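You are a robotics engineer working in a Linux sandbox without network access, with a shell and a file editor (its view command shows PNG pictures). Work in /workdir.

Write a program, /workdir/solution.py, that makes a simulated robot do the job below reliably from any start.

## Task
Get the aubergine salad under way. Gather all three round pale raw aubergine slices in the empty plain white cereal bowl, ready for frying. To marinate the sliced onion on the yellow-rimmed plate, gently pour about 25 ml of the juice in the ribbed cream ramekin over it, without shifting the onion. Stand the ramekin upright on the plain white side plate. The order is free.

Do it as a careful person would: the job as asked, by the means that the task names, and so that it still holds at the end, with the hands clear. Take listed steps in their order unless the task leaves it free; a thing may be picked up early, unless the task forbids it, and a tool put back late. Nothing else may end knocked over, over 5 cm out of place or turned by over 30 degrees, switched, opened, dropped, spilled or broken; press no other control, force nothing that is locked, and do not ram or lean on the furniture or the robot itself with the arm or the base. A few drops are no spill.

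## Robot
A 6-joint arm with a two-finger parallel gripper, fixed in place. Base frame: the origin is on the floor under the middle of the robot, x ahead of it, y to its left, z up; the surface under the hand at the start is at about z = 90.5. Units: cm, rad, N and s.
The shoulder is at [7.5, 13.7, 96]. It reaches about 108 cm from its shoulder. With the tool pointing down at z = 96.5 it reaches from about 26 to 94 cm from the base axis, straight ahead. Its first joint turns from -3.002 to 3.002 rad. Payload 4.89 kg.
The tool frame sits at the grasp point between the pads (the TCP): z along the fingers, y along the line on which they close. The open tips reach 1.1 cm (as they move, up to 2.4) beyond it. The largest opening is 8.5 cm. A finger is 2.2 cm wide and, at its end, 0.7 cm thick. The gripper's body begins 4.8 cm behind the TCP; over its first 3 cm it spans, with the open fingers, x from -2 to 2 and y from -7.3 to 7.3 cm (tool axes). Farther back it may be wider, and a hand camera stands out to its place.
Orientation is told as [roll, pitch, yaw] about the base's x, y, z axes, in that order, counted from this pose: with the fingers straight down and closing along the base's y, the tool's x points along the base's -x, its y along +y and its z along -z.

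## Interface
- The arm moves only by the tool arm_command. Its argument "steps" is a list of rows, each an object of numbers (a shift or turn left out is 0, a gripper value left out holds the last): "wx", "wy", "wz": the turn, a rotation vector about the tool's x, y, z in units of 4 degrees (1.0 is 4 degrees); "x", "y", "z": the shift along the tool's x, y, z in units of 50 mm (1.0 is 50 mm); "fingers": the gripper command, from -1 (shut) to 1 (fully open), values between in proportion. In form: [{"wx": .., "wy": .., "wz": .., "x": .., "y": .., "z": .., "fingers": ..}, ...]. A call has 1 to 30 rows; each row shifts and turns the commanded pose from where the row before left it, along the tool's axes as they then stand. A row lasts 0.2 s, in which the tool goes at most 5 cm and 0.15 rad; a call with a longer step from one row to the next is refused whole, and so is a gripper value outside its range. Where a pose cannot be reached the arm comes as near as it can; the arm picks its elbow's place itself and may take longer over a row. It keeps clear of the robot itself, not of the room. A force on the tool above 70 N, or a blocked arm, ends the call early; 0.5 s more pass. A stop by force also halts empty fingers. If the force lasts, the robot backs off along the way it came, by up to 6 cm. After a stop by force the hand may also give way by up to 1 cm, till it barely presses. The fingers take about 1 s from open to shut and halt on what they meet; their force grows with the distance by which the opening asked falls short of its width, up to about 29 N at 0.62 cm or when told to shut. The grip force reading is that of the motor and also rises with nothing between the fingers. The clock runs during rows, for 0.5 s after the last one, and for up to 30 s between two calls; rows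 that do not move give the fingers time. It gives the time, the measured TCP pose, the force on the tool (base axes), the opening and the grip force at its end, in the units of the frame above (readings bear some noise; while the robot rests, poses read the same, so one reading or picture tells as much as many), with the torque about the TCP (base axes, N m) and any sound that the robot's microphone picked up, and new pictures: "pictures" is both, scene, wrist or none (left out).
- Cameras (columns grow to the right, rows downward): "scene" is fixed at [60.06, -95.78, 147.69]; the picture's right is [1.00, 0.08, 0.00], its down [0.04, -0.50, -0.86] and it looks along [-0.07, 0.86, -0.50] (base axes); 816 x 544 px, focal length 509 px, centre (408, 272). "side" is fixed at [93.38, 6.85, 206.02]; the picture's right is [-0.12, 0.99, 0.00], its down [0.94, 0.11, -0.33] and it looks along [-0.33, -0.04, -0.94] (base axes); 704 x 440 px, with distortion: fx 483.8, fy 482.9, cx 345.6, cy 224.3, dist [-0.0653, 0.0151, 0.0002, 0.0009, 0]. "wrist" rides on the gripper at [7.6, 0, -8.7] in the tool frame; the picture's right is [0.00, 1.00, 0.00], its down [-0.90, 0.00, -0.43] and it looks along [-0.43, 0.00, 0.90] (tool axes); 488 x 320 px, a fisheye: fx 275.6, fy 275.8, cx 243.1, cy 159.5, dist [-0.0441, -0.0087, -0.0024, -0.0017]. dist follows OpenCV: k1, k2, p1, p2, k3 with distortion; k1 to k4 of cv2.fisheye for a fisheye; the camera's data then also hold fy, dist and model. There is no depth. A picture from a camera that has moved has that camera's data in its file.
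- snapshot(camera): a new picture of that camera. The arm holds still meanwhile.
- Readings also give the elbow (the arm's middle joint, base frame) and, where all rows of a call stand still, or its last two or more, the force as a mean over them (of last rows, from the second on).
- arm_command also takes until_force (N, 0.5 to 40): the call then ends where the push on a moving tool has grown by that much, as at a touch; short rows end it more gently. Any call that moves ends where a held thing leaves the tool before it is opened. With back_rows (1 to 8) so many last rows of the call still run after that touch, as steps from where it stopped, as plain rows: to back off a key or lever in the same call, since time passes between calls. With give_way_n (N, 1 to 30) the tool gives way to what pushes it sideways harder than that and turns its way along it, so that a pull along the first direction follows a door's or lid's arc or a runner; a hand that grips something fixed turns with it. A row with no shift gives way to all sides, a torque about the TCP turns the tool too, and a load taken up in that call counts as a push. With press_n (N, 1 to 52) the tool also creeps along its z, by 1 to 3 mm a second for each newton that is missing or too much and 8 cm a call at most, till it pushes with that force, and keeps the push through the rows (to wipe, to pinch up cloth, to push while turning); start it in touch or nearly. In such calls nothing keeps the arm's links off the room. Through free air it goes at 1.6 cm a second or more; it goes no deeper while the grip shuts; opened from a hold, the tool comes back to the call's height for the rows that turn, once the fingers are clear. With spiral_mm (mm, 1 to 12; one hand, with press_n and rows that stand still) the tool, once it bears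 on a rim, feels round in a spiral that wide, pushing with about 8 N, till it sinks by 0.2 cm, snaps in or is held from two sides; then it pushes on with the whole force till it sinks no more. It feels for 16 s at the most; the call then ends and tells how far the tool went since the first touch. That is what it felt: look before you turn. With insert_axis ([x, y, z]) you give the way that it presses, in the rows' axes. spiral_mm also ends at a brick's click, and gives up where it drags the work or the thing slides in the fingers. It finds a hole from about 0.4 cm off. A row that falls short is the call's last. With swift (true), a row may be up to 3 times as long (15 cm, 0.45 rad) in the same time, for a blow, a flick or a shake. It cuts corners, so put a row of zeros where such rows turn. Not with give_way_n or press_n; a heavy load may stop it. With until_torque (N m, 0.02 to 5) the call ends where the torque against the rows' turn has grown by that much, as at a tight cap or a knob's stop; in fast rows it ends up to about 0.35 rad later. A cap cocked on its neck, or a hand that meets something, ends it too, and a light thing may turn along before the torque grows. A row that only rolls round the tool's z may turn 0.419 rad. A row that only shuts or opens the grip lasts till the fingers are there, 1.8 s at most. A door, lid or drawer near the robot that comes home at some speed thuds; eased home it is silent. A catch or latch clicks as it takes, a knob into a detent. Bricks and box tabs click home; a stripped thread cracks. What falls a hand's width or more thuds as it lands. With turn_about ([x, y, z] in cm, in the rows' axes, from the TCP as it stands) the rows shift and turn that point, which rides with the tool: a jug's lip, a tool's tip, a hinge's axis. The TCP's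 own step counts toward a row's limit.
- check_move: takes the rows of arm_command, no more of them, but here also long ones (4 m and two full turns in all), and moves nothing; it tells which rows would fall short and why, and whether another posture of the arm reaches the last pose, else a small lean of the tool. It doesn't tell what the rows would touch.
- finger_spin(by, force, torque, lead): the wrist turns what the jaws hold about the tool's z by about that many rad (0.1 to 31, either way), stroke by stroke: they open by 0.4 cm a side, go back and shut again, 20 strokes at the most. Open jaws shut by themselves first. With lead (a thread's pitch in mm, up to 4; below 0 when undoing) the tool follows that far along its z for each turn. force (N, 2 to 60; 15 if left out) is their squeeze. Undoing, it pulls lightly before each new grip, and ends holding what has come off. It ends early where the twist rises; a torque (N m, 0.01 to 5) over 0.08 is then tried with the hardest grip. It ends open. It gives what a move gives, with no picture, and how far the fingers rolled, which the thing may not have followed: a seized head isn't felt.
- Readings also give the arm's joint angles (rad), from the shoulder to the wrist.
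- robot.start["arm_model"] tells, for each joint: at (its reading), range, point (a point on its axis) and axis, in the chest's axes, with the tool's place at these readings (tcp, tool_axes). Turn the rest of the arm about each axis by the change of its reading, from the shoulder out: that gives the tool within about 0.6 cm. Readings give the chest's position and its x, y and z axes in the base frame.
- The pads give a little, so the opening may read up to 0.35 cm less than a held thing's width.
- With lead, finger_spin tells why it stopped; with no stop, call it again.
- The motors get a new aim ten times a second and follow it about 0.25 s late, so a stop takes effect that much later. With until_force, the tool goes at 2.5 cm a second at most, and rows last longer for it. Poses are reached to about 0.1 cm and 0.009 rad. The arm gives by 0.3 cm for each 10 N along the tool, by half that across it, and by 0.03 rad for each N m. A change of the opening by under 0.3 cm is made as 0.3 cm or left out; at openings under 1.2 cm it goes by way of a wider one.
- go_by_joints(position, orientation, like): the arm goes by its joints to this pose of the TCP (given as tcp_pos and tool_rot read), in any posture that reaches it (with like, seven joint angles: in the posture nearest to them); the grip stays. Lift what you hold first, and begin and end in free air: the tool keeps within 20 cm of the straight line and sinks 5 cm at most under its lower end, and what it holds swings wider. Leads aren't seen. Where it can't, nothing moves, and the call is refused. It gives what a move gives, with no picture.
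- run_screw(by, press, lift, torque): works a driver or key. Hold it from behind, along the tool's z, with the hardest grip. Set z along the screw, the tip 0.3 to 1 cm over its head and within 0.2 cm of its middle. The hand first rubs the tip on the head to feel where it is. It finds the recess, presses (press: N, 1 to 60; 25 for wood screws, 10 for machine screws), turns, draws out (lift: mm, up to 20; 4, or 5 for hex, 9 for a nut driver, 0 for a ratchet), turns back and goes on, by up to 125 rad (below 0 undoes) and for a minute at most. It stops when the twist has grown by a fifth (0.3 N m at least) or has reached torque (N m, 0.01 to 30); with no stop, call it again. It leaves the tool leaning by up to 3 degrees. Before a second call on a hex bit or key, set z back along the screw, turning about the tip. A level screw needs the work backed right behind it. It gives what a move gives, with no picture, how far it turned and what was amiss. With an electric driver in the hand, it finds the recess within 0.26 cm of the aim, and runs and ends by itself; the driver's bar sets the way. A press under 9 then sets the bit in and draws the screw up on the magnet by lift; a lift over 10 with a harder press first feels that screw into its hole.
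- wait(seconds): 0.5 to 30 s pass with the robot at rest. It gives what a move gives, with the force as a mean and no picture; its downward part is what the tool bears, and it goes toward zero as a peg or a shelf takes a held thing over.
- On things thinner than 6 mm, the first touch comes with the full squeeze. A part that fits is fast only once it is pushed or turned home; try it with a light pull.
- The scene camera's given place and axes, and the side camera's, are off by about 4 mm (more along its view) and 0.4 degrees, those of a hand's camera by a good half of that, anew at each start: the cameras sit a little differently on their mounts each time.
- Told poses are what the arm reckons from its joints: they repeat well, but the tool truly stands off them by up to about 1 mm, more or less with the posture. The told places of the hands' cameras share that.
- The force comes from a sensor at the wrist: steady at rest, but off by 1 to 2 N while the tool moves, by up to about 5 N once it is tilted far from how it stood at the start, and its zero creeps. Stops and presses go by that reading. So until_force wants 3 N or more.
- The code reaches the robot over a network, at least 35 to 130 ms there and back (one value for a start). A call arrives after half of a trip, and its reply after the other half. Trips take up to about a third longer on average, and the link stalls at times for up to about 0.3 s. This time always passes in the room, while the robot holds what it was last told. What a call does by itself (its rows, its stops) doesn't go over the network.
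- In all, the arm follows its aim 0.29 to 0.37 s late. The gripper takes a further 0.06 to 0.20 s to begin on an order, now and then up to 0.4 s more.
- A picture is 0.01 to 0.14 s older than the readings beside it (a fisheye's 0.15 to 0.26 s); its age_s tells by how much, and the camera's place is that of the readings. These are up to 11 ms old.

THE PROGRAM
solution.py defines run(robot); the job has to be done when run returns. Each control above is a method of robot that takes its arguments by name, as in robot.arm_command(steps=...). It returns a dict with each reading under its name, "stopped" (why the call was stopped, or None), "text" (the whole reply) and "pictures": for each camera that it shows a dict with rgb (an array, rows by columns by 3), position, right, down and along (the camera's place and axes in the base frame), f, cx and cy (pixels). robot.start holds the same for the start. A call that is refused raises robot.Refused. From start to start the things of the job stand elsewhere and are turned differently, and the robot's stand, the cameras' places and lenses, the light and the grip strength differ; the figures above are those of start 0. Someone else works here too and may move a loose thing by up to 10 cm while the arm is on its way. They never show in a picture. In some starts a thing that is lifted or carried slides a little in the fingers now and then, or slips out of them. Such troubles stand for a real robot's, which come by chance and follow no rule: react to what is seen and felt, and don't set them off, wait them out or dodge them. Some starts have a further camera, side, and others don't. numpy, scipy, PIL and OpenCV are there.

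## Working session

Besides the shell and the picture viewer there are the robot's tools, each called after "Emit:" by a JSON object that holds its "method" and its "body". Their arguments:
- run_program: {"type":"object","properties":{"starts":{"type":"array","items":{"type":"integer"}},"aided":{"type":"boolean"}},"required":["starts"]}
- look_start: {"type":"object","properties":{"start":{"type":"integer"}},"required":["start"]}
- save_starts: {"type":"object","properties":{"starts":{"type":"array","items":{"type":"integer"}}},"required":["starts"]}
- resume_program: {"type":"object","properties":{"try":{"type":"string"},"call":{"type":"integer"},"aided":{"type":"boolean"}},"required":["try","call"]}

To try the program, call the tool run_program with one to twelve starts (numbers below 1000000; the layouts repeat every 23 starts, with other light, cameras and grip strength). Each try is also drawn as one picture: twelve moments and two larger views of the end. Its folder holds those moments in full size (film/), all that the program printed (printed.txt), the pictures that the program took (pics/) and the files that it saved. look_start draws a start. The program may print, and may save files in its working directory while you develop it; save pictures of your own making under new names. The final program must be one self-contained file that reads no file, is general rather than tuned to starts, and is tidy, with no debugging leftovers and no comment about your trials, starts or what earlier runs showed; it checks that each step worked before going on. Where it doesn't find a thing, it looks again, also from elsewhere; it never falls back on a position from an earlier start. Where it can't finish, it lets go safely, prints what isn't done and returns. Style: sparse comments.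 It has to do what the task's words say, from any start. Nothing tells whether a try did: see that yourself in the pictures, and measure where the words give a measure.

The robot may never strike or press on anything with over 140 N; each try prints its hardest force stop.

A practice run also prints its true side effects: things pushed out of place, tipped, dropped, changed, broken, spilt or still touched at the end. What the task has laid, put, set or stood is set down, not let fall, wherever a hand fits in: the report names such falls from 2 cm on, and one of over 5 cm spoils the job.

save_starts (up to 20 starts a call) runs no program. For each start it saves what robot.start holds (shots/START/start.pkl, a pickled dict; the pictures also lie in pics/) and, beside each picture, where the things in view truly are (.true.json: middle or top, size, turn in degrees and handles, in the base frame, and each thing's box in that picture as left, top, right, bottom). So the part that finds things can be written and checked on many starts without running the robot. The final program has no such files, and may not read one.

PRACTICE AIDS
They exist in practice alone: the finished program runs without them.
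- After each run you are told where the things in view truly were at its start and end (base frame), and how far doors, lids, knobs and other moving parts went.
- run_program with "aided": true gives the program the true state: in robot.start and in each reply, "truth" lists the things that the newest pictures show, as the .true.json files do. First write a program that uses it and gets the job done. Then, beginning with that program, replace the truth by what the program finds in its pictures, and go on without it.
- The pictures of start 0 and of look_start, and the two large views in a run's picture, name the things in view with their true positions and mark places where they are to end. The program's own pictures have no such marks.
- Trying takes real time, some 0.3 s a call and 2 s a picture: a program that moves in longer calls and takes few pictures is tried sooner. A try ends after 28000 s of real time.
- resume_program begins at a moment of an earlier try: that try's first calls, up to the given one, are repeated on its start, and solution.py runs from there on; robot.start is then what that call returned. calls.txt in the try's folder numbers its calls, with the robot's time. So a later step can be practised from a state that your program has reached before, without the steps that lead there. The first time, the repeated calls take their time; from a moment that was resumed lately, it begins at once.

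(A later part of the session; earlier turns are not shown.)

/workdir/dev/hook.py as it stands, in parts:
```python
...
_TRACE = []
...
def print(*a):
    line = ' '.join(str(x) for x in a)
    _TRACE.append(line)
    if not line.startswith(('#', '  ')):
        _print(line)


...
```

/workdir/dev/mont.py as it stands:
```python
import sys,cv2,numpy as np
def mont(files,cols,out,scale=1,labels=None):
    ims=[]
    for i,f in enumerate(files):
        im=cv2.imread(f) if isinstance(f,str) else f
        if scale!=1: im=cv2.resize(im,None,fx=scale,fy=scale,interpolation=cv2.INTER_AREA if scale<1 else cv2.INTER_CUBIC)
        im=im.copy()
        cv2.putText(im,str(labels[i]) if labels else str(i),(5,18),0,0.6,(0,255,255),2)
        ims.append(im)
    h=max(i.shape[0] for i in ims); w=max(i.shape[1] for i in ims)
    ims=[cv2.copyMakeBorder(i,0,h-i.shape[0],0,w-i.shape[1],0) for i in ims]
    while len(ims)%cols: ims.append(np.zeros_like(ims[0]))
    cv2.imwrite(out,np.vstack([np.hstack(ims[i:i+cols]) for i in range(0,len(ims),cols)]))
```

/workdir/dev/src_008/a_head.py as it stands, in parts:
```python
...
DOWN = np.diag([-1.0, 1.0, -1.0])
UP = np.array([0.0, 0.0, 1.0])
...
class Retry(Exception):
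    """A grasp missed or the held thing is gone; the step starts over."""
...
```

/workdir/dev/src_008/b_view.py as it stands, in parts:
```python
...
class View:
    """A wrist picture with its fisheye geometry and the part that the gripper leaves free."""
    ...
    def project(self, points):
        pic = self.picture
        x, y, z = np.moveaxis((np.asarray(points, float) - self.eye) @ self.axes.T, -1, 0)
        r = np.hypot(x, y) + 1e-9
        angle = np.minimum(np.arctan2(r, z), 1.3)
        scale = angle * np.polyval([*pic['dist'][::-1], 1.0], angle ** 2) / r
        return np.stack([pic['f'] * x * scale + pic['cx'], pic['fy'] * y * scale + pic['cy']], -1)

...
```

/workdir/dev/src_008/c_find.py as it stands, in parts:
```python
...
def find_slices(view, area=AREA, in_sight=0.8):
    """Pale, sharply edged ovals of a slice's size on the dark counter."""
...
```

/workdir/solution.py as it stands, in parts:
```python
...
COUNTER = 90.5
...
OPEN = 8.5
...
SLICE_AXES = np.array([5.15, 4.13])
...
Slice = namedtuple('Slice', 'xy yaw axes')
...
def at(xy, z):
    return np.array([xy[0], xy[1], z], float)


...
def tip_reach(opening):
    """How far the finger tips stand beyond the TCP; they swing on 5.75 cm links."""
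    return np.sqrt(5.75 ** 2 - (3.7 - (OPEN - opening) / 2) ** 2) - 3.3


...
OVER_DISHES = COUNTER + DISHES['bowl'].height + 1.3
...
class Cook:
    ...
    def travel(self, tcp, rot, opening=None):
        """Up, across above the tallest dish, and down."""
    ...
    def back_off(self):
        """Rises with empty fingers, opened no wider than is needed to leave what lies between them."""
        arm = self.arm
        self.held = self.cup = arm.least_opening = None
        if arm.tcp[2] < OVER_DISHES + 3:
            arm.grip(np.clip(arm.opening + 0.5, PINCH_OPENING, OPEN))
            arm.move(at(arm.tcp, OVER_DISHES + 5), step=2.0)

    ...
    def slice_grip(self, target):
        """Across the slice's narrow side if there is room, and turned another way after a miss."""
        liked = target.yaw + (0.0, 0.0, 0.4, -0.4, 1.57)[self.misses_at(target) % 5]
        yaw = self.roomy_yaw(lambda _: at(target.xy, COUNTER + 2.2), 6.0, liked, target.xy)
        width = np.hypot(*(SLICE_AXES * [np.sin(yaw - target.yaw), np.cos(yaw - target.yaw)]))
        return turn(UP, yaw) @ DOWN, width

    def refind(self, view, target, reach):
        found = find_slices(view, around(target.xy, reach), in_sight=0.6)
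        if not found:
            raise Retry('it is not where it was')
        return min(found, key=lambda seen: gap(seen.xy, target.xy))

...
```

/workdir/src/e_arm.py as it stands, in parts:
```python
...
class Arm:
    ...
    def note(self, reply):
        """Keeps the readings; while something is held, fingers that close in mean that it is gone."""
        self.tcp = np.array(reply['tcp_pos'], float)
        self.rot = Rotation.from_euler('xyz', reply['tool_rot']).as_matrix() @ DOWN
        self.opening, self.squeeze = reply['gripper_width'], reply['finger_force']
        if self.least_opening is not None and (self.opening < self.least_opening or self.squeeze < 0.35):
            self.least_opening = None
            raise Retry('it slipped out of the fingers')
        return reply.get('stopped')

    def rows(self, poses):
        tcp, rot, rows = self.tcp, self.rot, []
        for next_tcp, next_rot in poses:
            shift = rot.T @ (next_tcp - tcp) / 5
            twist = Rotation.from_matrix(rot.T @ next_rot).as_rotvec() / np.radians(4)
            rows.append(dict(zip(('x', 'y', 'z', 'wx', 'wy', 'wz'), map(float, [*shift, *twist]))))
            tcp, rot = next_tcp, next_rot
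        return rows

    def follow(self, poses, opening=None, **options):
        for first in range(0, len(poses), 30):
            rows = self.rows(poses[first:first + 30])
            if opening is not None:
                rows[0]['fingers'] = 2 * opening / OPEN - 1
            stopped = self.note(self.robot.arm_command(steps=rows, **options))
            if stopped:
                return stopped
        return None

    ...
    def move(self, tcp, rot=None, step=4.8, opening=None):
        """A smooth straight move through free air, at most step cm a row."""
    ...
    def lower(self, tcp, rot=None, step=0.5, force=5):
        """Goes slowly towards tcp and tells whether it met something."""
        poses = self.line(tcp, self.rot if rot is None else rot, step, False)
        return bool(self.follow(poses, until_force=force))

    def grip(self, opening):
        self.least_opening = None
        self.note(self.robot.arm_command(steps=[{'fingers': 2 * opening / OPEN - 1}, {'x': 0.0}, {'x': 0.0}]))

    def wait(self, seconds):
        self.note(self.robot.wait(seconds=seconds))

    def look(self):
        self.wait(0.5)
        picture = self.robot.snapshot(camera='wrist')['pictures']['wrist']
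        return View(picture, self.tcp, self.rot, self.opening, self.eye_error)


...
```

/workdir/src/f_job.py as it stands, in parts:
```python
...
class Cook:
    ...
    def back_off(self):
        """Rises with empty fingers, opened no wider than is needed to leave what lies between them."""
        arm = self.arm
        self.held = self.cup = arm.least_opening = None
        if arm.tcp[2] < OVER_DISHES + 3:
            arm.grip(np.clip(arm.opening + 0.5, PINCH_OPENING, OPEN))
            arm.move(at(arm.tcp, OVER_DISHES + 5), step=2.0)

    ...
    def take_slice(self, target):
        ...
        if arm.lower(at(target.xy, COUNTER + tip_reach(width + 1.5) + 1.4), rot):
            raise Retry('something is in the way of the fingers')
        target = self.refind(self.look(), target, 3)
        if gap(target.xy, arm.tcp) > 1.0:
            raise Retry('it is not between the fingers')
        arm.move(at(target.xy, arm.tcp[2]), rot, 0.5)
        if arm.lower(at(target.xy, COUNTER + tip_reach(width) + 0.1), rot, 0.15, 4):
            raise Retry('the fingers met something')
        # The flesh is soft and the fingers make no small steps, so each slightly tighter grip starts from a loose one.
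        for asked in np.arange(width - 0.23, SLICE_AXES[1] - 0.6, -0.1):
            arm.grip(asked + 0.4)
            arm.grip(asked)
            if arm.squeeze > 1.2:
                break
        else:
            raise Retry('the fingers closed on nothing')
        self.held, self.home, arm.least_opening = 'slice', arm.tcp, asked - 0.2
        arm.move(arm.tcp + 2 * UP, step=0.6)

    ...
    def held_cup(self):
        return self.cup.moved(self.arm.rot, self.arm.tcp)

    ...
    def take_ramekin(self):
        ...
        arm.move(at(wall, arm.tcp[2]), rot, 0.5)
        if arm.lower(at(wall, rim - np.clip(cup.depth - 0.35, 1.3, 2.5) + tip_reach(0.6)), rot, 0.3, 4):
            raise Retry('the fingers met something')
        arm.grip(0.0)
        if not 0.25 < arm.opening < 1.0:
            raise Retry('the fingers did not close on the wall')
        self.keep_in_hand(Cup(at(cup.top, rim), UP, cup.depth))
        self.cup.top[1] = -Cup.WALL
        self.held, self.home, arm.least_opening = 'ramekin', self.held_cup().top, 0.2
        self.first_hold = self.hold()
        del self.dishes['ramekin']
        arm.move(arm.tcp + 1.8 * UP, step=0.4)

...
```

```bash
cd /workdir && for s in 43 44 47; do echo == $s; grep -h -B2 -A5 STOP runs/021_start$s/trace.txt | cut -c1-150; done; cat dev/pick.py
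```

```text
== 43
#66 t105.2  n2 p[39.45, 33.01, 93.81] r[0.0, 0.0, -1.169] F[0.1, 0.1, -0.8] w5.65 g0.0  
#67 t107.3  n7 p[39.48, 33.07, 92.93] r[0.0, 0.0, -1.169] F[0.5, 0.6, 0.1] w5.65 g0.0  
#68 t109.1  n3 p[39.46, 33.08, 92.83] r[0.0, 0.0, -1.169] F[0.3, 0.5, -0.1] w4.82 g0.7 STOP stopped in row 3: the held thing left the tool; the comman
#69 t111.1  n6 p[39.45, 33.06, 94.95] r[0.0, 0.0, -1.169] F[0.9, 0.3, -1.1] w4.03 g0.6  
#70 t113.3  n7 p[39.46, 33.09, 101.03] r[0.0, 0.0, -1.169] F[0.3, 0.0, -0.9] w4.03 g1.0  
#71 t116.0  n10 p[39.46, 53.05, 100.98] r[0.0, -0.002, -1.169] F[0.3, -0.4, -0.4] w4.03 g1.1  
#72 t118.8  n10 p[39.58, 33.1, 100.95] r[0.0, 0.0, -1.169] F[0.3, 0.6, -0.6] w4.03 g0.7  
#73 pic 11 
--
#116 t186.9  n2 p[46.48, 11.64, 93.82] r[0.009, 0.002, -1.033] F[0.6, 0.3, -0.3] w5.87 g0.0  
#117 t189.1  n7 p[46.45, 11.65, 92.81] r[0.0, -0.004, -1.033] F[0.2, 0.0, 0.3] w5.87 g0.1  
#118 t190.8  n3 p[46.45, 11.65, 92.84] r[0.0, -0.004, -1.033] F[0.5, 0.1, 0.2] w4.39 g1.1 STOP stopped in row 3: the held thing left the tool; the com
#119 t192.6  n5 p[46.44, 11.66, 94.79] r[0.0, -0.004, -1.033] F[-0.3, 0.6, -1.0] w4.39 g1.6  
#120 t194.7  n7 p[46.46, 11.67, 100.99] r[-0.002, 0.003, -1.033] F[-0.4, 0.4, -0.8] w4.39 g1.3  
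#121 t197.5  n10 p[46.51, 31.61, 101.03] r[0.0, 0.003, -1.033] F[0.0, 0.5, -0.1] w4.39 g1.6  
#122 t200.3  n10 p[46.43, 11.59, 101.03] r[0.004, -0.002, -1.033] F[-0.1, 0.5, -0.4] w4.39 g0.8  
#123 pic 19 
--
#130 t209.0  n2 p[46.41, 11.6, 93.82] r[0.0, 0.0, -1.033] F[0.0, 0.1, -0.5] w5.98 g0.1  
#131 t211.2  n7 p[46.49, 11.54, 92.85] r[0.0, 0.0, -1.033] F[0.0, 0.6, 0.3] w5.98 g0.1  
#132 t213.2  n3 p[46.48, 11.54, 92.9] r[-0.002, 0.003, -1.033] F[0.0, 0.8, -0.1] w4.39 g0.5 STOP stopped in row 3: the held thing left the tool; the c
#133 t215.0  n5 p[46.46, 11.54, 94.85] r[-0.002, 0.002, -1.033] F[0.0, 0.4, -0.7] w4.28 g0.8  
#134 t217.1  n7 p[46.46, 11.55, 101.01] r[0.002, 0.002, -1.033] F[0.0, 0.2, -1.0] w4.28 g0.7  
#135 t219.9  n10 p[46.54, 31.52, 100.9] r[-0.003, -0.004, -1.033] F[0.3, 0.2, -0.1] w4.28 g0.9  
#136 t222.7  n10 p[46.45, 11.55, 100.95] r[0.004, 0.004, -1.033] F[0.3, 0.6, 0.1] w4.28 g1.2  
#137 pic 21 
== 44
#52 t77.8  n2 p[55.94, 26.44, 93.84] r[-0.007, 0.0, 0.094] F[0.9, 0.5, -0.7] w5.66 g0.0  
#53 t79.9  n7 p[56.03, 26.48, 92.87] r[0.002, 0.004, 0.086] F[0.0, -0.7, 0.1] w5.66 g0.0  
#54 t81.6  n3 p[56.03, 26.48, 92.9] r[0.002, 0.004, 0.084] F[0.1, -0.2, 0.0] w4.1 g1.2 STOP stopped in row 3: the held thing left the tool; the comman
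#55 t83.3  n5 p[56.03, 26.49, 94.84] r[0.002, 0.002, 0.094] F[-0.2, -0.3, -0.9] w4.02 g0.0  
#56 t85.4  n7 p[55.96, 26.47, 101.0] r[-0.007, -0.003, 0.092] F[0.2, 0.1, -0.3] w4.02 g0.0  
#57 t88.3  n11 p[56.04, 46.53, 101.06] r[0.005, 0.0, 0.092] F[0.3, -0.6, -0.8] w4.02 g0.0  
#58 t91.2  n11 p[56.07, 26.46, 101.07] r[0.0, 0.002, 0.093] F[0.3, 0.1, -0.1] w4.02 g0.1  
#59 pic 9 
== 47
#166 t270.2  n2 p[39.53, 15.59, 93.97] r[0.002, 0.0, 0.347] F[-0.6, -0.6, 0.6] w5.71 g0.1  
#167 t272.5  n8 p[39.48, 15.61, 92.88] r[0.002, 0.0, 0.347] F[-0.8, -0.3, 0.8] w5.71 g0.1  
#168 t274.3  n3 p[39.44, 15.61, 92.83] r[-0.003, -0.005, 0.348] F[-0.2, -0.8, 0.7] w4.12 g0.1 STOP stopped in row 3: the held thing left the tool; the
#169 t276.3  n6 p[39.45, 15.63, 94.9] r[-0.003, -0.005, 0.348] F[-0.6, -1.7, 0.4] w4.12 g0.0  
#170 t278.4  n7 p[39.52, 15.62, 100.95] r[0.002, 0.0, 0.339] F[-0.7, -1.5, -0.7] w4.12 g0.1  
#171 t281.2  n10 p[39.46, 35.63, 100.95] r[0.002, 0.009, 0.347] F[-0.1, -1.5, 0.3] w4.12 g0.0  
#172 t284.1  n11 p[39.48, 15.6, 101.03] r[-0.002, 0.002, 0.347] F[-0.4, -0.9, 0.5] w4.12 g0.0  
#173 pic 27 
import sys,pickle; sys.path.insert(0,'/workdir/dev')
from mont import mont
ims=[];lab=[]
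for a in sys.argv[3:]:
    d,idx=a.split(':'); L=pickle.load(open(f'/workdir/runs/{d.replace("_","_start")}/log.pkl','rb'))
    for i in idx.split(','):
        ims.append(L[int(i)]['pic']['rgb'][...,::-1]); lab.append(f'{d} {i} {L[int(i)]["tag"]}')
mont(ims,int(sys.argv[1]),'/workdir/dev/a.png',float(sys.argv[2]),lab)
```

```bash
cd /workdir && cat > dev/gripstat.py <<'E'
import re,glob,sys,numpy as np
rows=[]
for run in sys.argv[1:]:
  for f in sorted(glob.glob(f'/workdir/runs/{run}_start*/trace.txt')):
    prev=None
    for l in open(f):
        m=re.match(r'#(\d+) t([\d.]+) (\S*) n(\d+) p\[(.*?)\] r\[(.*?)\] F\[(.*?)\] w([\d.]+) g([\d.]+)(.*)',l)
        if not m: continue
        d=dict(f=f,n=int(m[1]),t=float(m[2]),who=m[3],rows=int(m[4]),p=np.array(eval(m[5])),r=np.array(eval(m[6])),F=np.array(eval(m[7])),w=float(m[8]),g=float(m[9]),stop='left the tool' in m[10])
        if prev and prev['w']>d['w']+0.15 and d['p'][2]<93.4 and 3.5<d['w']<5.0 and (d['g']>0.25 or d['stop']) and abs(prev['p'][2]-d['p'][2])<0.3:
            rows.append((d['p'][2],prev['p'][2],d['stop'],d['w'],d['g'],d['F'][2]-prev['F'][2],d['t']-prev['t'],d['r'][2],d['r'][0],d['r'][1]))
        prev=d
a=np.array(rows,float)
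print(len(a),a[:,2].sum())
for col,name in ((0,'z after'),(1,'z before')):
  print(name)
  for lo,hi in ((92.6,92.8),(92.8,92.83),(92.83,92.86),(92.86,92.89),(92.89,92.93),(92.93,93.4)):
    s=(a[:,col]>=lo)&(a[:,col]<hi); print(' ',lo,hi,s.sum(),a[s,2].sum())
print('dz',np.histogram(a[a[:,2]==0,0]-a[a[:,2]==0,1],np.arange(-.125,.13,.05))[0],np.histogram(a[a[:,2]==1,0]-a[a[:,2]==1,1],np.arange(-.125,.13,.05))[0])
print('dF',a[a[:,2]==0,5].mean(),a[a[:,2]==1,5].mean())
E
python3 dev/gripstat.py 019 020 021; python3 dev/gripstat.py 00[5-9] 01[0-8]; python3 dev/pick.py 3 1 021_47:26,27,28 021_44:8,9,10
```

```text
310 43.0
z after
  92.6 92.8 24 7.0
  92.8 92.83 56 14.0
  92.83 92.86 73 9.0
  92.86 92.89 84 9.0
  92.89 92.93 62 3.0
  92.93 93.4 11 1.0
z before
  92.6 92.8 28 3.0
  92.8 92.83 75 12.0
  92.83 92.86 73 11.0
  92.86 92.89 82 14.0
  92.89 92.93 46 2.0
  92.93 93.4 6 1.0
dz [  1   2 234  29   0] [ 2 14 13 14  0]
dF 0.31685393258426964 0.10465116279069768
38 1.0
z after
  92.6 92.8 2 0.0
  92.8 92.83 3 0.0
  92.83 92.86 9 0.0
  92.86 92.89 14 0.0
  92.89 92.93 7 1.0
  92.93 93.4 3 0.0
z before
  92.6 92.8 5 0.0
  92.8 92.83 8 0.0
  92.83 92.86 11 0.0
  92.86 92.89 9 1.0
  92.89 92.93 3 0.0
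  92.93 93.4 2 0.0
dz [ 1  0 20 14  1] [0 0 0 1 0]
dF 0.7945945945945946 -0.09999999999999998
```

View /workdir/dev/a.png

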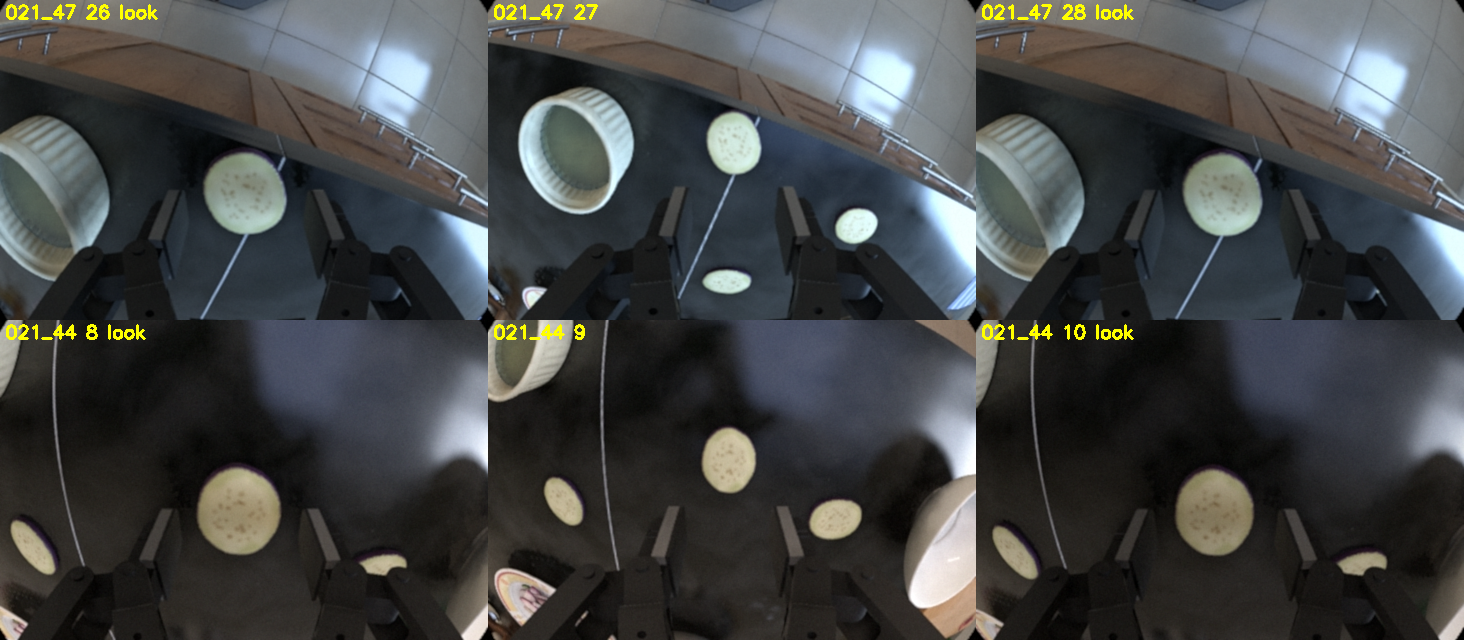

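```bash
cd /workdir && grep -n "def grip" -A5 dev/src_008/e_arm.py; cat > dev/x6.py <<'E'


def _run(robot):
    cook = Cook(robot)
    arm = cook.arm
    slices = []
    for t in robot.start['truth']:
        kind = {'ramekin': 'ramekin', 'yellow-rimmed plate': 'onion plate', 'cereal bowl': 'bowl', 'side plate': 'side plate'}.get(t['name'])
        if kind:
            cook.dishes[kind] = np.array(t['centre'][:2])
        if t['name'] == 'raw aubergine slice':
            slices.append(Slice(np.array(t['centre'][:2]), np.radians(t['yaw']), SLICE_AXES))

    def f(w):
        return 2 * w / OPEN - 1

    def cmd(rows, **k):
        r = robot.arm_command(steps=rows, **k)
        arm.note(r)
        return r

    def brief(r):
        return f"{r['gripper_width']}/{r['finger_force']}{'!' if r['stopped'] else ''}"

    shown = False
    for k, target in enumerate(slices):
        try:
            for _ in range(3):
                rot, width = cook.slice_grip(target)
                cook.travel(at(target.xy, OVER_DISHES + 5), rot, width + 1.5)
                target = cook.refind(cook.look(), target, 14)
            rot, width = cook.slice_grip(target)
            arm.lower(at(target.xy, COUNTER + tip_reach(width + 1.5) + 1.4), rot)
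            target = cook.refind(cook.look(), target, 3)
            arm.move(at(target.xy, arm.tcp[2]), rot, 0.5)
            arm.lower(at(target.xy, COUNTER + tip_reach(width) + 0.1), rot, 0.15, 4)
        except Retry as why:
            print(why)
            cook.back_off()
            continue
        name, plan = PLANS[k % len(PLANS)]
        out, bad = [], 0
        for n in range(12):
            t0 = robot.last['time_s']
            r = cmd(plan(f(width - 0.23)))
            t1 = r['time_s']
            later = [robot.wait(seconds=0.5) for _ in range(2)]
            out.append(f"[{t1 - t0:.1f}]" + ' '.join(brief(x) for x in [r] + later))
            if r['stopped'] and not shown:
                shown = True
                _TRACE.append('TEXT ' + r['text'])
            cmd([{'fingers': f(width + 1.5)}])
            if later[-1]['finger_force'] < 0.25:
                break
        print(name, round(width, 2), ' | '.join(out))
        cook.back_off()


PLANS = [('single', lambda g: [{'fingers': g}]),
         ('moving', lambda g: [{'fingers': g, 'x': 0.004}, {'x': -0.004}, {'x': 0.004}, {'x': -0.004}]),
         ('onemove', lambda g: [{'fingers': g, 'x': 0.002}])]
E
cat src/*.py dev/hook.py dev/x6.py > solution.py
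```

```text
63:    def grip(self, opening):
64-        self.least_opening = None
65-        self.note(self.robot.arm_command(steps=[{'fingers': 2 * opening / OPEN - 1}, {'x': 0.0}, {'x': 0.0}]))
66-
67-    def wait(self, seconds):
68-        self.note(self.robot.wait(seconds=seconds))
```

Emit:
{"method": "run_program", "body": {"starts": [40,44,45,47,49,10], "aided": true}}

```text
start 40: the program ran to its end; ended at 152 s after 112 calls; force stops 0; side effects: raw brinjal broken; picture: runs/022_start40/film.png
truly, at the start (base frame, cm): raw aubergine slice middle [70.8, 27.3, 90.8], turned -83.0 degrees; cereal bowl middle [62.4, 53.5, 93.9], turned -65.0 degrees; raw aubergine slice middle [49.6, 11.1, 90.8], turned 18.0 degrees; raw aubergine slice middle [52.8, -1.5, 90.8], turned 112.0 degrees; ramekin middle [68.5, 9.0, 92.8], turned -129.0 degrees; yellow-rimmed plate middle [87.8, 2.8, 91.8], turned -90.0 degrees; side plate middle [58.8, -38.8, 91.5], turned 154.0 degrees
truly, at the end (base frame, cm): raw aubergine slice middle [70.7, 27.3, 90.8], turned -85.0 degrees; cereal bowl middle [62.4, 53.5, 93.9], turned -65.0 degrees; raw aubergine slice middle [49.6, 11.0, 90.8], turned 15.0 degrees; raw aubergine slice middle [52.8, -1.6, 90.8], turned 110.0 degrees; ramekin middle [68.5, 9.0, 92.8], turned -129.0 degrees; yellow-rimmed plate middle [87.8, 2.8, 91.8], turned -90.0 degrees; side plate middle [58.8, -38.8, 91.5], turned 154.0 degrees; green chilli slice middle [80.8, 0.3, 91.7], turned -109.0 degrees; onion heart middle [81.4, 1.4, 91.7], turned -35.0 degrees; onion heart middle [82.2, 0.1, 92.0], turned -48.0 degrees; onion sliver middle [82.0, 3.0, 91.7], turned 69.0 degrees; outer onion layer middle [82.0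, 1.7, 91.5], turned -35.0 degrees; inner onion layer middle [82.5, 0.1, 92.0], turned -48.0 degrees; middle onion layer middle [82.7, 0.1, 91.9], turned -48.0 degrees; outer onion layer middle [83.1, 3.9, 92.0], turned 100.0 degrees; outer onion layer middle [83.0, 0.2, 91.9], turned -48.0 degrees
single 4.13 [1.3]4.0/2.1 4.0/1.9 4.0/2.0 | [1.4]4.0/2.8 4.0/2.4 4.0/2.5 | [1.3]3.95/2.3 3.95/2.8 3.95/2.7 | [2.2]4.0/2.0 4.0/2.3 4.0/2.0 | [1.3]3.95/2.4 3.95/2.7 3.95/2.5 | [1.7]4.0/2.2! 4.0/2.1 4.0/2.2 | [1.3]3.95/2.6 3.95/2.6 3.95/2.8 | [2.0]3.92/0.1! 3.92/0.0 3.92/0.1
moving 4.13 [2.3]4.0/2.1 4.0/1.6 4.0/1.6 | [2.0]3.95/2.5 3.95/2.5 3.95/2.5 | [1.7]4.0/2.1! 3.95/1.9 3.95/2.2 | [1.8]3.89/0.1! 3.89/0.1 3.89/0.1
onemove 4.13 [1.4]3.95/2.4 3.95/2.0 3.95/2.5 | [1.7]3.95/1.9! 3.95/2.0 3.95/1.9 | [1.6]3.95/2.3! 3.95/2.0 3.95/2.0 | [2.1]3.67/22.8 4.03/0.1 4.03/0.1

start 44: the program ran to its end; ended at 118 s after 88 calls; force stops 0; side effects: raw brinjal broken; raw brinjal broken; picture: runs/022_start44/film.png
truly, at the start (base frame, cm): raw aubergine slice middle [56.2, 27.3, 90.8], turned -165.0 degrees; cereal bowl middle [59.9, 49.3, 93.9], turned -176.0 degrees; raw aubergine slice middle [61.2, 11.7, 90.8], turned -149.0 degrees; raw aubergine slice middle [60.5, 36.2, 90.8], turned 90.0 degrees; ramekin middle [46.4, 9.4, 92.8], turned -54.0 degrees; yellow-rimmed plate middle [82.8, 2.8, 91.8], turned -90.0 degrees; side plate middle [54.8, -26.5, 91.5], turned 115.0 degrees
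truly, at the end (base frame, cm): raw aubergine slice middle [56.2, 27.1, 90.8], turned -167.0 degrees; cereal bowl middle [59.9, 49.3, 93.9], turned -176.0 degrees; raw aubergine slice middle [61.2, 11.6, 90.8], turned -152.0 degrees; raw aubergine slice middle [60.6, 36.2, 90.8], turned 88.0 degrees; ramekin middle [46.4, 9.4, 92.8], turned -54.0 degrees; yellow-rimmed plate middle [82.8, 2.8, 91.8], turned -90.0 degrees; side plate middle [54.8, -26.5, 91.5], turned 115.0 degrees; fried aubergine slice middle [79.8, 26.5, 93.3], turned -52.0 degrees; fried aubergine strip middle [79.4, 24.8, 93.2], turned -106.0 degrees; fried aubergine strip middle [80.4, 25.4, 93.3], turned -119.0 degrees; fried aubergine strip middle [78.8, 22.8, 92.3], turned 158.0 degrees; fried aubergine slice middle [80.0, 23.7, 93.0], turned 167.0 degrees; fried aubergine slice middle [80.2, 24.7, 92.0], turned 76.0 degrees; fried aubergine strip middle [81.6, 25.5, 92.7], turned 2.0 degrees; fried aubergine slice middle [79.0, 21.6, 92.3], turned -44.0 degrees; fried aubergine slice middle [81.9, 24.2, 93.6], turned -13.0 degrees
truly, parts that move: top drawer slides from 0 (shut) to 475 (open) mm: 0 at the start, 0 to 0 on the way, 0 at the end
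single 4.13 [1.3]3.55/17.2 4.1/0.1 4.1/0.0
moving 4.13 [1.9]4.02/2.2 4.02/1.7 4.02/2.2 | [1.9]3.98/2.6 3.98/2.8 3.98/2.5 | [2.1]3.94/3.7 3.94/3.2 3.94/3.4 | [1.9]4.02/2.1 4.02/2.2 4.02/1.7 | [1.9]3.98/2.0 3.98/2.3 3.98/2.6 | [1.9]4.21/0.1! 3.94/0.1 3.94/0.0
onemove 4.13 [1.5]3.94/3.8 3.94/3.9 3.94/3.8 | [1.3]3.98/2.1 3.98/1.5 3.98/1.6 | [1.9]4.17/0.1! 3.82/0.1 3.82/0.1

start 45: the program ran to its end; ended at 132 s after 89 calls; force stops 0; side effects: raw brinjal broken; raw brinjal broken; raw brinjal broken; picture: runs/022_start45/film.png
truly, at the start (base frame, cm): raw aubergine slice middle [57.0, 18.8, 90.8], turned 157.0 degrees; cereal bowl middle [48.6, 42.3, 93.9], turned -77.0 degrees; raw aubergine slice middle [47.2, 5.0, 90.8], turned 91.0 degrees; raw aubergine slice middle [47.9, 12.8, 90.8], turned 126.0 degrees; ramekin middle [49.8, -5.7, 92.8], turned 40.0 degrees; yellow-rimmed plate middle [77.8, -2.2, 91.8], turned -90.0 degrees; side plate middle [52.0, -42.9, 91.5], turned 6.0 degrees; inner onion layer middle [72.5, -4.9, 92.0], turned -48.0 degrees; middle onion layer middle [72.7, -4.9, 91.9], turned -48.0 degrees; outer onion layer middle [73.6, -7.1, 91.5], turned 126.0 degrees; outer onion layer middle [73.0, -4.8, 91.9], turned -48.0 degrees; outer onion layer middle [72.0, -3.3, 91.5], turned -35.0 degrees; inner onion layer middle [75.5, -6.3, 92.1], turned 41.0 degrees; middle onion layer middle [75.4, -6.0, 92.1], turned 41.0 degrees; outer onion layer middle [73.1, -1.1, 92.0], turned 100.0 degrees; outer onion layer middle [75.4, -5.7, 92.1], turned 41.0 degrees
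truly, at the end (base frame, cm): raw aubergine slice middle [56.9, 18.7, 90.8], turned 155.0 degrees; cereal bowl middle [48.6, 42.3, 93.9], turned -77.0 degrees; raw aubergine slice middle [47.4, 4.9, 90.8], turned 90.0 degrees; raw aubergine slice middle [47.9, 12.8, 90.8], turned 125.0 degrees; ramekin middle [49.8, -5.7, 92.8], turned 40.0 degrees; yellow-rimmed plate middle [77.8, -2.2, 91.8], turned -90.0 degrees; side plate middle [52.0, -42.9, 91.5], turned 6.0 degrees; fried aubergine slice middle [74.0, 16.6, 92.3], turned -44.0 degrees; fried aubergine slice middle [74.7, 15.5, 93.4], turned -90.0 degrees; fried aubergine strip middle [74.4, 19.8, 93.2], turned -106.0 degrees; fried aubergine slice middle [75.1, 13.9, 92.5], turned -46.0 degrees; fried aubergine slice middle [75.0, 18.7, 93.0], turned 167.0 degrees; fried aubergine slice middle [76.2, 15.5, 93.6], turned 170.0 degrees; fried aubergine strip middle [75.9, 13.9, 92.4], turned -44.0 degrees; fried aubergine slice middle [74.8, 21.5, 93.3], turned -52.0 degrees; fried aubergine strip middle [75.4, 20.4, 93.3], turned -119.0 degrees
single 4.13 [2.0]3.99/2.5 3.99/2.2 3.99/2.8 | [1.5]3.93/4.2 3.93/4.6 3.93/5.0 | [1.4]3.99/1.8 3.99/2.4 3.99/2.2 | [1.4]3.96/2.7 3.96/2.8 3.96/2.3 | [1.9]3.99/0.1! 3.99/0.0 3.99/0.1
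moving 4.13 [1.9]3.99/1.8 3.99/1.6 3.99/2.5 | [1.9]3.96/2.6 3.96/3.1 3.96/2.9 | [2.1]3.87/0.0! 3.87/0.1 3.87/0.1
onemove 4.13 [1.4]3.96/3.2 3.96/2.3 3.96/2.6 | [1.7]3.93/0.1! 3.93/0.0 3.93/0.1

start 47: the program ran to its end; ended at 93 s after 66 calls; force stops 0; side effects: raw brinjal broken; raw brinjal broken; picture: runs/022_start47/film.png
truly, at the start (base frame, cm): raw aubergine slice middle [54.2, 20.2, 90.8], turned -61.0 degrees; cereal bowl middle [62.0, 41.8, 93.9], turned -75.0 degrees; raw aubergine slice middle [43.9, 29.5, 90.8], turned 87.0 degrees; raw aubergine slice middle [39.6, 15.6, 90.8], turned 34.0 degrees; ramekin middle [43.1, 4.1, 92.8], turned 27.0 degrees; yellow-rimmed plate middle [77.8, 2.8, 91.8], turned -90.0 degrees; side plate middle [49.7, -24.1, 91.5], turned 100.0 degrees; outer onion layer middle [73.6, -2.1, 91.5], turned 126.0 degrees; inner onion layer middle [72.5, 0.1, 92.0], turned -48.0 degrees; teaspoon middle [75.0, -26.5, 91.2], turned 3.0 degrees; middle onion layer middle [72.7, 0.1, 91.9], turned -48.0 degrees; outer onion layer middle [73.0, 0.2, 91.9], turned -48.0 degrees; onion heart middle [75.5, -1.7, 92.1], turned 41.0 degrees; middle onion layer middle [71.8, 1.6, 91.6], turned -35.0 degrees; inner onion layer middle [75.5, -1.3, 92.1], turned 41.0 degrees; outer onion layer middle [72.0, 1.7, 91.5], turned -35.0 degrees
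truly, at the end (base frame, cm): raw aubergine slice middle [60.5, 24.8, 90.8], turned -74.0 degrees; cereal bowl middle [62.0, 41.8, 93.9], turned -75.0 degrees; raw aubergine slice middle [43.8, 29.5, 90.8], turned 86.0 degrees; raw aubergine slice middle [39.5, 15.7, 90.8], turned 34.0 degrees; ramekin middle [43.1, 4.1, 92.8], turned 27.0 degrees; yellow-rimmed plate middle [77.8, 2.8, 91.8], turned -90.0 degrees; side plate middle [49.7, -24.1, 91.5], turned 100.0 degrees; fried aubergine slice middle [74.0, 20.3, 92.0], turned -73.0 degrees; fried aubergine slice middle [74.0, 21.6, 92.3], turned -44.0 degrees; fried aubergine slice middle [74.7, 20.5, 93.4], turned -90.0 degrees; outer onion layer middle [72.9, 5.2, 91.4], turned 145.0 degrees; outer onion layer middle [73.1, 3.9, 92.0], turned 100.0 degrees; middle onion layer middle [71.8, 1.6, 91.6], turned -35.0 degrees; fried aubergine slice middle [75.1, 18.9, 92.5], turned -46.0 degrees; outer onion layer middle [72.0, 1.7, 91.5], turned -35.0 degrees; fried aubergine strip middle [74.4, 24.8, 93.2], turned -106.0 degrees
it is not where it was
moving 4.13 [2.3]3.95/0.1! 3.95/0.1 3.95/0.0
onemove 4.2 [1.4]4.09/3.6 4.09/3.9 4.09/4.0 | [1.4]4.09/3.6 4.09/3.6 4.09/4.3 | [1.3]4.09/4.4 4.09/4.2 4.09/3.6 | [1.9]4.2/1.7! 4.03/0.1 4.03/0.0

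start 49: the program ran to its end; ended at 71 s after 54 calls; force stops 0; side effects: raw brinjal broken; raw brinjal broken; picture: runs/022_start49/film.png
truly, at the start (base frame, cm): raw aubergine slice middle [39.6, 28.0, 90.8], turned 49.0 degrees; cereal bowl middle [57.9, 41.4, 93.9], turned -72.0 degrees; raw aubergine slice middle [58.1, 4.4, 90.8], turned 160.0 degrees; raw aubergine slice middle [42.8, 16.9, 90.8], turned 164.0 degrees; ramekin middle [45.0, 0.4, 92.8], turned 151.0 degrees; yellow-rimmed plate middle [77.8, 2.8, 91.8], turned -90.0 degrees; side plate middle [49.2, -35.6, 91.5], turned 8.0 degrees
truly, at the end (base frame, cm): raw aubergine slice middle [39.5, 28.2, 90.8], turned 48.0 degrees; cereal bowl middle [57.9, 41.4, 93.9], turned -72.0 degrees; raw aubergine slice middle [58.2, 4.5, 90.8], turned 160.0 degrees; raw aubergine slice middle [43.2, 9.3, 90.8], turned 161.0 degrees; ramekin middle [45.0, 0.4, 92.8], turned 151.0 degrees; yellow-rimmed plate middle [77.8, 2.8, 91.8], turned -90.0 degrees; side plate middle [49.2, -35.6, 91.5], turned 8.0 degrees; fried aubergine strip middle [74.4, 24.8, 93.2], turned -106.0 degrees; outer onion layer middle [72.9, 5.2, 91.4], turned 145.0 degrees; fried aubergine slice middle [75.0, 23.7, 93.0], turned 167.0 degrees; outer onion layer middle [73.1, 3.9, 92.0], turned 100.0 degrees; fried aubergine slice middle [74.8, 26.5, 93.3], turned -52.0 degrees; fried aubergine slice middle [76.2, 20.5, 93.6], turned 171.0 degrees; red onion piece middle [74.3, 5.5, 92.1], turned -123.0 degrees; inner onion layer middle [74.9, 6.8, 92.1], turned -47.0 degrees; fried aubergine strip middle [76.9, 20.9, 93.9], turned 142.0 degrees
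truly, parts that move: top drawer slides from 0 (shut) to 475 (open) mm: 0 at the start, 0 to 0 on the way, 0 at the end
single 4.13 [1.3]3.51/17.2 3.93/0.1 3.93/0.0
moving 4.13 [2.0]3.95/0.0! 3.95/0.1 3.95/0.0
it is not where it was

start 10: the program ran to its end; ended at 108 s after 80 calls; force stops 0; side effects: raw brinjal broken; picture: runs/022_start10/film.png
truly, at the start (base frame, cm): raw aubergine slice middle [54.6, 16.8, 90.8], turned 175.0 degrees; cereal bowl middle [47.1, 44.0, 93.9], turned 132.0 degrees; raw aubergine slice middle [50.2, 8.8, 90.8], turned -133.0 degrees; raw aubergine slice middle [43.8, 18.1, 90.8], turned 121.0 degrees; ramekin middle [47.2, -19.2, 92.8], turned -80.0 degrees; yellow-rimmed plate middle [77.8, -2.2, 91.8], turned -90.0 degrees; side plate middle [50.2, -38.4, 91.5], turned 167.0 degrees; outer onion layer middle [73.1, -1.1, 92.0], turned 100.0 degrees; outer onion layer middle [72.0, -3.3, 91.5], turned -35.0 degrees; outer onion layer middle [73.0, -4.8, 91.9], turned -48.0 degrees; red onion piece middle [74.3, 0.5, 92.1], turned -123.0 degrees; onion heart middle [74.6, 1.7, 92.0], turned -48.0 degrees; inner onion layer middle [74.9, 1.8, 92.1], turned -47.0 degrees; middle onion layer middle [75.0, 1.8, 92.1], turned -47.0 degrees; outer onion layer middle [75.2, 1.9, 92.2], turned -47.0 degrees; inner onion layer middle [76.2, -2.5, 92.8], turned -64.0 degrees
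truly, at the end (base frame, cm): raw aubergine slice middle [54.6, 16.7, 90.8], turned 174.0 degrees; cereal bowl middle [47.1, 44.0, 93.9], turned 132.0 degrees; raw aubergine slice middle [50.3, 8.7, 90.8], turned -135.0 degrees; raw aubergine slice middle [43.7, 18.1, 90.8], turned 119.0 degrees; ramekin middle [47.2, -19.2, 92.8], turned -80.0 degrees; yellow-rimmed plate middle [77.8, -2.2, 91.8], turned -90.0 degrees; side plate middle [50.2, -38.4, 91.5], turned 167.0 degrees; fried aubergine slice middle [74.0, 16.6, 92.3], turned -44.0 degrees; fried aubergine strip middle [74.4, 19.8, 93.2], turned -106.0 degrees; fried aubergine slice middle [74.0, 15.3, 92.0], turned -73.0 degrees; fried aubergine slice middle [74.7, 15.5, 93.4], turned -90.0 degrees; fried aubergine slice middle [74.8, 21.5, 93.3], turned -52.0 degrees; fried aubergine slice middle [75.0, 18.7, 93.0], turned 167.0 degrees; fried aubergine strip middle [75.4, 20.4, 93.3], turned -119.0 degrees; fried aubergine slice middle [76.2, 15.5, 93.6], turned 171.0 degrees; fried aubergine slice middle [76.2, 15.7, 92.7], turned -68.0 degrees
single 4.13 [1.9]4.2/0.2! 3.92/0.1 3.92/0.1
moving 4.13 [2.1]3.92/4.3 3.92/4.0 3.92/4.4 | [1.9]4.0/2.4 4.0/2.1 4.0/2.2 | [1.9]3.95/2.8 3.95/2.2 3.95/2.2 | [1.7]3.92/0.0! 3.92/0.1 3.92/0.0
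onemove 4.13 [1.3]4.0/1.2 4.0/1.6 4.0/1.8 | [1.3]3.95/2.2 3.95/2.9 3.95/1.9 | [1.8]4.03/0.5! 3.89/0.0 3.89/0.2
```

```bash
cd /workdir && python3 - <<'E'
import re
p='src/e_arm.py'; s=open(p).read()
s=s.replace('''        self.least_opening = None
        self.eye_error = 0.0
''','''        self.holding = False
        self.eye_error = 0.0
''')
s=s.replace('''        """Keeps the readings; while something is held, fingers that close in mean that it is gone."""
''','')
s=s.replace('''        if self.least_opening is not None and (self.opening < self.least_opening or self.squeeze < 0.35):
            self.least_opening = None
            raise Retry('it slipped out of the fingers')
        return reply.get('stopped')
''','''        return reply.get('stopped')

    def check_hold(self):
        """The grip force reading is noisy, so a hold counts as lost only after several readings without force."""
        for _ in range(7):
            if not self.holding or (self.opening > 0.2 and self.squeeze > 0.25):
                return
            self.note(self.robot.wait(seconds=0.5))
        self.holding = False
        raise Retry('it slipped out of the fingers')
''')
s=s.replace('''            stopped = self.note(self.robot.arm_command(steps=rows, **options))
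''','''            stopped = self.note(self.robot.arm_command(steps=rows, **options))
            self.check_hold()
''')
s=s.replace('''        self.least_opening = None
        self.note(self.robot.arm_command(steps=[{'fingers': 2 * opening / OPEN - 1}, {'x': 0.0}, {'x': 0.0}]))

    def wait(self, seconds):
        self.note(self.robot.wait(seconds=seconds))
''','''        self.holding = False
        self.note(self.robot.arm_command(steps=[{'fingers': 2 * opening / OPEN - 1}, {'x': 0.0}, {'x': 0.0}]))

    def wait(self, seconds):
        self.note(self.robot.wait(seconds=seconds))
        self.check_hold()

    def mean_squeeze(self):
        readings = []
        for _ in range(4):
            self.wait(0.5)
            readings.append(self.squeeze)
        return np.mean(readings)
''')
open(p,'w').write(s)
p='src/f_job.py'; s=open(p).read()
s=s.replace("self.held = self.cup = arm.least_opening = None","self.held, self.cup, arm.holding = None, None, False")
a=s.index("        # The flesh is soft and"); b=s.index("        arm.move(arm.tcp + 2 * UP, step=0.6)")
s=s[:a]+'''        # The flesh dents easily and the fingers make no small steps: each slightly tighter grip starts from wide open.
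        widest = width - 0.08 + 0.2 * abs(np.sin(2 * (np.arctan2(-rot[0, 1], rot[1, 1]) - target.yaw)))
        for asked in np.arange(widest, SLICE_AXES[1] - 0.55, -0.035):
            arm.grip(asked)
            if arm.mean_squeeze() > 0.5:
                break
            arm.grip(asked + 1.5)
        else:
            raise Retry('the fingers closed on nothing')
        self.held, self.home, arm.holding = 'slice', arm.tcp, True
'''+s[b:]
s=s.replace("self.held, self.home, arm.least_opening = 'ramekin', self.held_cup().top, 0.2","self.held, self.home, arm.holding = 'ramekin', self.held_cup().top, True")
open(p,'w').write(s)
E
grep -n least_opening src/*.py; cat runs/019_start44/printed.txt | head -30; grep -n "survey" runs/019_start44/trace.txt | grep -v "^.*#" | cut -c1-400 | tail -12; grep -n "pic" runs/019_start44/trace.txt | sed -n 1,40p | cut -c1-80
```

```text
A slice: the fingers closed on nothing; looking again.
A slice: the fingers closed on nothing; looking again.
A slice: the fingers closed on nothing; looking again.
A slice: it is not where it was; looking again.
A slice: the fingers closed on nothing; looking again.
A slice: the fingers closed on nothing; looking again.
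A slice: the fingers closed on nothing; looking again.
A slice: it is not where it was; looking again.
A slice: it is not where it was; looking again.
A slice: the fingers closed on nothing; looking again.
A slice: it is not where it was; looking again.
A slice: it is not where it was; looking again.
Not done: the slices are not all in the bowl ([ 91. -35. 104.] is out of reach).
2 slices laid in the bowl, 29.3 ml of juice poured.
416:  survey {'bowl': array([59.65, 48.84]), 'ramekin': array([46.15,  9.08]), 'side plate': array([ 54.55, -26.99]), 'onion plate': array([82.64,  2.38]), 'other dish': array([82.83, 22.65])} [array([61.33, 10.72])]
419:  survey {'bowl': array([59.65, 48.84]), 'ramekin': array([46.17,  8.98]), 'side plate': array([ 54.5 , -26.93]), 'onion plate': array([82.48,  2.29]), 'other dish': array([82.83, 22.65])} [array([61.33, 10.72])]
422:  survey {'bowl': array([59.65, 48.84]), 'ramekin': array([46.17,  8.98]), 'side plate': array([ 54.55, -26.97]), 'onion plate': array([82.48,  2.29]), 'other dish': array([82.83, 22.65])} [array([61.33, 10.72])]
425:  survey {'bowl': array([59.65, 48.84]), 'ramekin': array([46.17,  8.98]), 'side plate': array([ 54.55, -26.97]), 'onion plate': array([82.48,  2.29]), 'other dish': array([82.83, 22.65])} [array([61.33, 10.72])]
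428:  survey {'bowl': array([59.65, 48.84]), 'ramekin': array([46.17,  8.98]), 'side plate': array([ 54.55, -26.97]), 'onion plate': array([82.48,  2.29]), 'other dish': array([82.83, 22.65])} [array([61.45, 10.93])]
431:  survey {'bowl': array([59.65, 48.84]), 'ramekin': array([46.17,  8.98]), 'side plate': array([ 54.55, -26.97]), 'onion plate': array([82.48,  2.29]), 'other dish': array([82.83, 22.65])} [array([61.45, 10.93])]
434:  survey {'bowl': array([59.65, 48.84]), 'ramekin': array([46.17,  8.98]), 'side plate': array([ 54.55, -26.97]), 'onion plate': array([82.48,  2.29]), 'other dish': array([82.83, 22.65])} [array([61.45, 10.93])]
437:  survey {'bowl': array([59.65, 48.84]), 'ramekin': array([46.17,  8.98]), 'side plate': array([ 54.55, -26.97]), 'onion plate': array([82.48,  2.29]), 'other dish': array([82.61, 22.51])} [array([61.45, 10.93])]
440:  survey {'bowl': array([59.65, 48.84]), 'ramekin': array([46.17,  8.98]), 'side plate': array([ 54.55, -26.97]), 'onion plate': array([82.64,  2.39]), 'other dish': array([82.83, 22.66])} [array([61.45, 10.93])]
443:  survey {'bowl': array([59.65, 48.84]), 'ramekin': array([46.17,  8.98]), 'side plate': array([ 54.55, -26.97]), 'onion plate': array([82.64,  2.39]), 'other dish': array([82.83, 22.66])} [array([61.22, 10.87])]
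449:  survey {'bowl': array([59.65, 48.84]), 'ramekin': array([46.16,  9.08]), 'side plate': array([ 54.55, -26.97]), 'onion plate': array([82.64,  2.39]), 'other dish': array([82.83, 22.66])} []
452:  survey {'bowl': array([59.67, 48.85]), 'ramekin': array([46.16,  9.08]), 'side plate': array([ 54.55, -26.97]), 'onion plate': array([82.64,  2.39]), 'other dish': array([82.83, 22.66])} [array([61.34, 10.72]), array([ 90.58, -35.28])]
2:#3 pic 0 survey>look>look
5:#6 pic 1 survey>look>look
8:#9 pic 2 survey>look>look
11:#12 pic 3 take_slice>look>look
16:#16 pic 4 take_slice>look>look
31:#31 pic 5 survey>look>look
34:#34 pic 6 survey>look>look
37:#37 pic 7 take_slice>look>look
41:#41 pic 8 take_slice>look>look
56:#56 pic 9 survey>look>look
59:#59 pic 10 take_slice>look>look
62:#63 pic 11 take_slice>look>look
77:#78 pic 12 survey>look>look
80:#81 pic 13 survey>look>look
83:#84 pic 14 take_slice>look>look
87:#88 pic 15 take_slice>look>look
92:#93 pic 16 survey>look>look
95:#96 pic 17 take_slice>look>look
98:#100 pic 18 take_slice>look>look
113:#115 pic 19 survey>look>look
116:#118 pic 20 take_slice>look>look
120:#122 pic 21 take_slice>look>look
135:#137 pic 22 survey>look>look
138:#140 pic 23 survey>look>look
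141:#143 pic 24 survey>look>look
144:#146 pic 25 survey>look>look
147:#149 pic 26 survey>look>look
150:#152 pic 27 survey>look>look
153:#155 pic 28 survey>look>look
156:#158 pic 29 survey>look>look
159:#161 pic 30 survey>look>look
162:#164 pic 31 survey>look>look
165:#167 pic 32 survey>look>look
168:#170 pic 33 take_slice>look>look
171:#174 pic 34 take_slice>look>look
186:#189 pic 35 survey>look>look
189:#192 pic 36 survey>look>look
192:#195 pic 37 survey>look>look
195:#198 pic 38 survey>look>look
198:#201 pic 39 survey>look>look
```

```bash
cd /workdir && sed -n 450,453p runs/019_start44/trace.txt | cut -c1-120; N=$(sed -n 451p runs/019_start44/trace.txt | awk '{print $3}'); python3 dev/pick.py 1 2 019_44:$N; python3 - <<E
import pickle,sys,numpy as np
sys.path.insert(0,'/workdir')
src=''.join(open(f).read() for f in sorted(__import__('glob').glob('/workdir/src/*.py')))
exec(src)
L=pickle.load(open('/workdir/runs/019_start44/log.pkl','rb'))
e=L[$N]; st=e['state']
v=View(e['pic'],np.array(st['tcp_pos']),Rotation.from_euler('xyz',st['tool_rot']).as_matrix()@DOWN,st['gripper_width'])
print(v.project(np.array([90.58,-35.28,91.1]))*2, find_slices(v))
E
grep -h "truly" -r runs/019_start48/ 2>/dev/null | head -3; python3 - <<'E'
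import json,glob,numpy as np
P=[]
for f in glob.glob('/workdir/shots/*/pics/*.true.json'):
    for t in json.load(open(f))['things']:
        if t['name']=='raw aubergine slice': P.append(t['centre'][:2])
P=np.array(P); print(P.min(0),P.max(0),np.hypot(*P.T).max())
E
```

```text
#452 t749.8 survey>travel n11 p[53.86, 40.01, 126.99] r[-0.002, 0.148, 0.0] F[0.0, -0.2, -0.7] w8.5 g0.0  
#454 pic 105 survey>look>look
  survey {'bowl': array([59.67, 48.85]), 'ramekin': array([46.16,  9.08]), 'side plate': array([ 54.55, -26.97]), 'onion
#455 t758.0 take_slice>travel n28 p[86.56, -26.66, 106.03] r[-0.004, 0.016, 0.026] F[0.7, 0.5, 0.4] w5.66 g0.1  time_s: 
[ 15.61165821 491.09176255] [Slice(xy=array([61.33856339, 10.71939723]), yaw=np.float64(0.35468157018342594), axes=array([5.05171704, 3.50648629])), Slice(xy=array([ 90.57503272, -35.27845804]), yaw=np.float64(0.028902110178777477), axes=array([5.11281684, 3.57041495]))]
[ 38.9 -12.2] [70.8 40.8] 75.88102529618324
```

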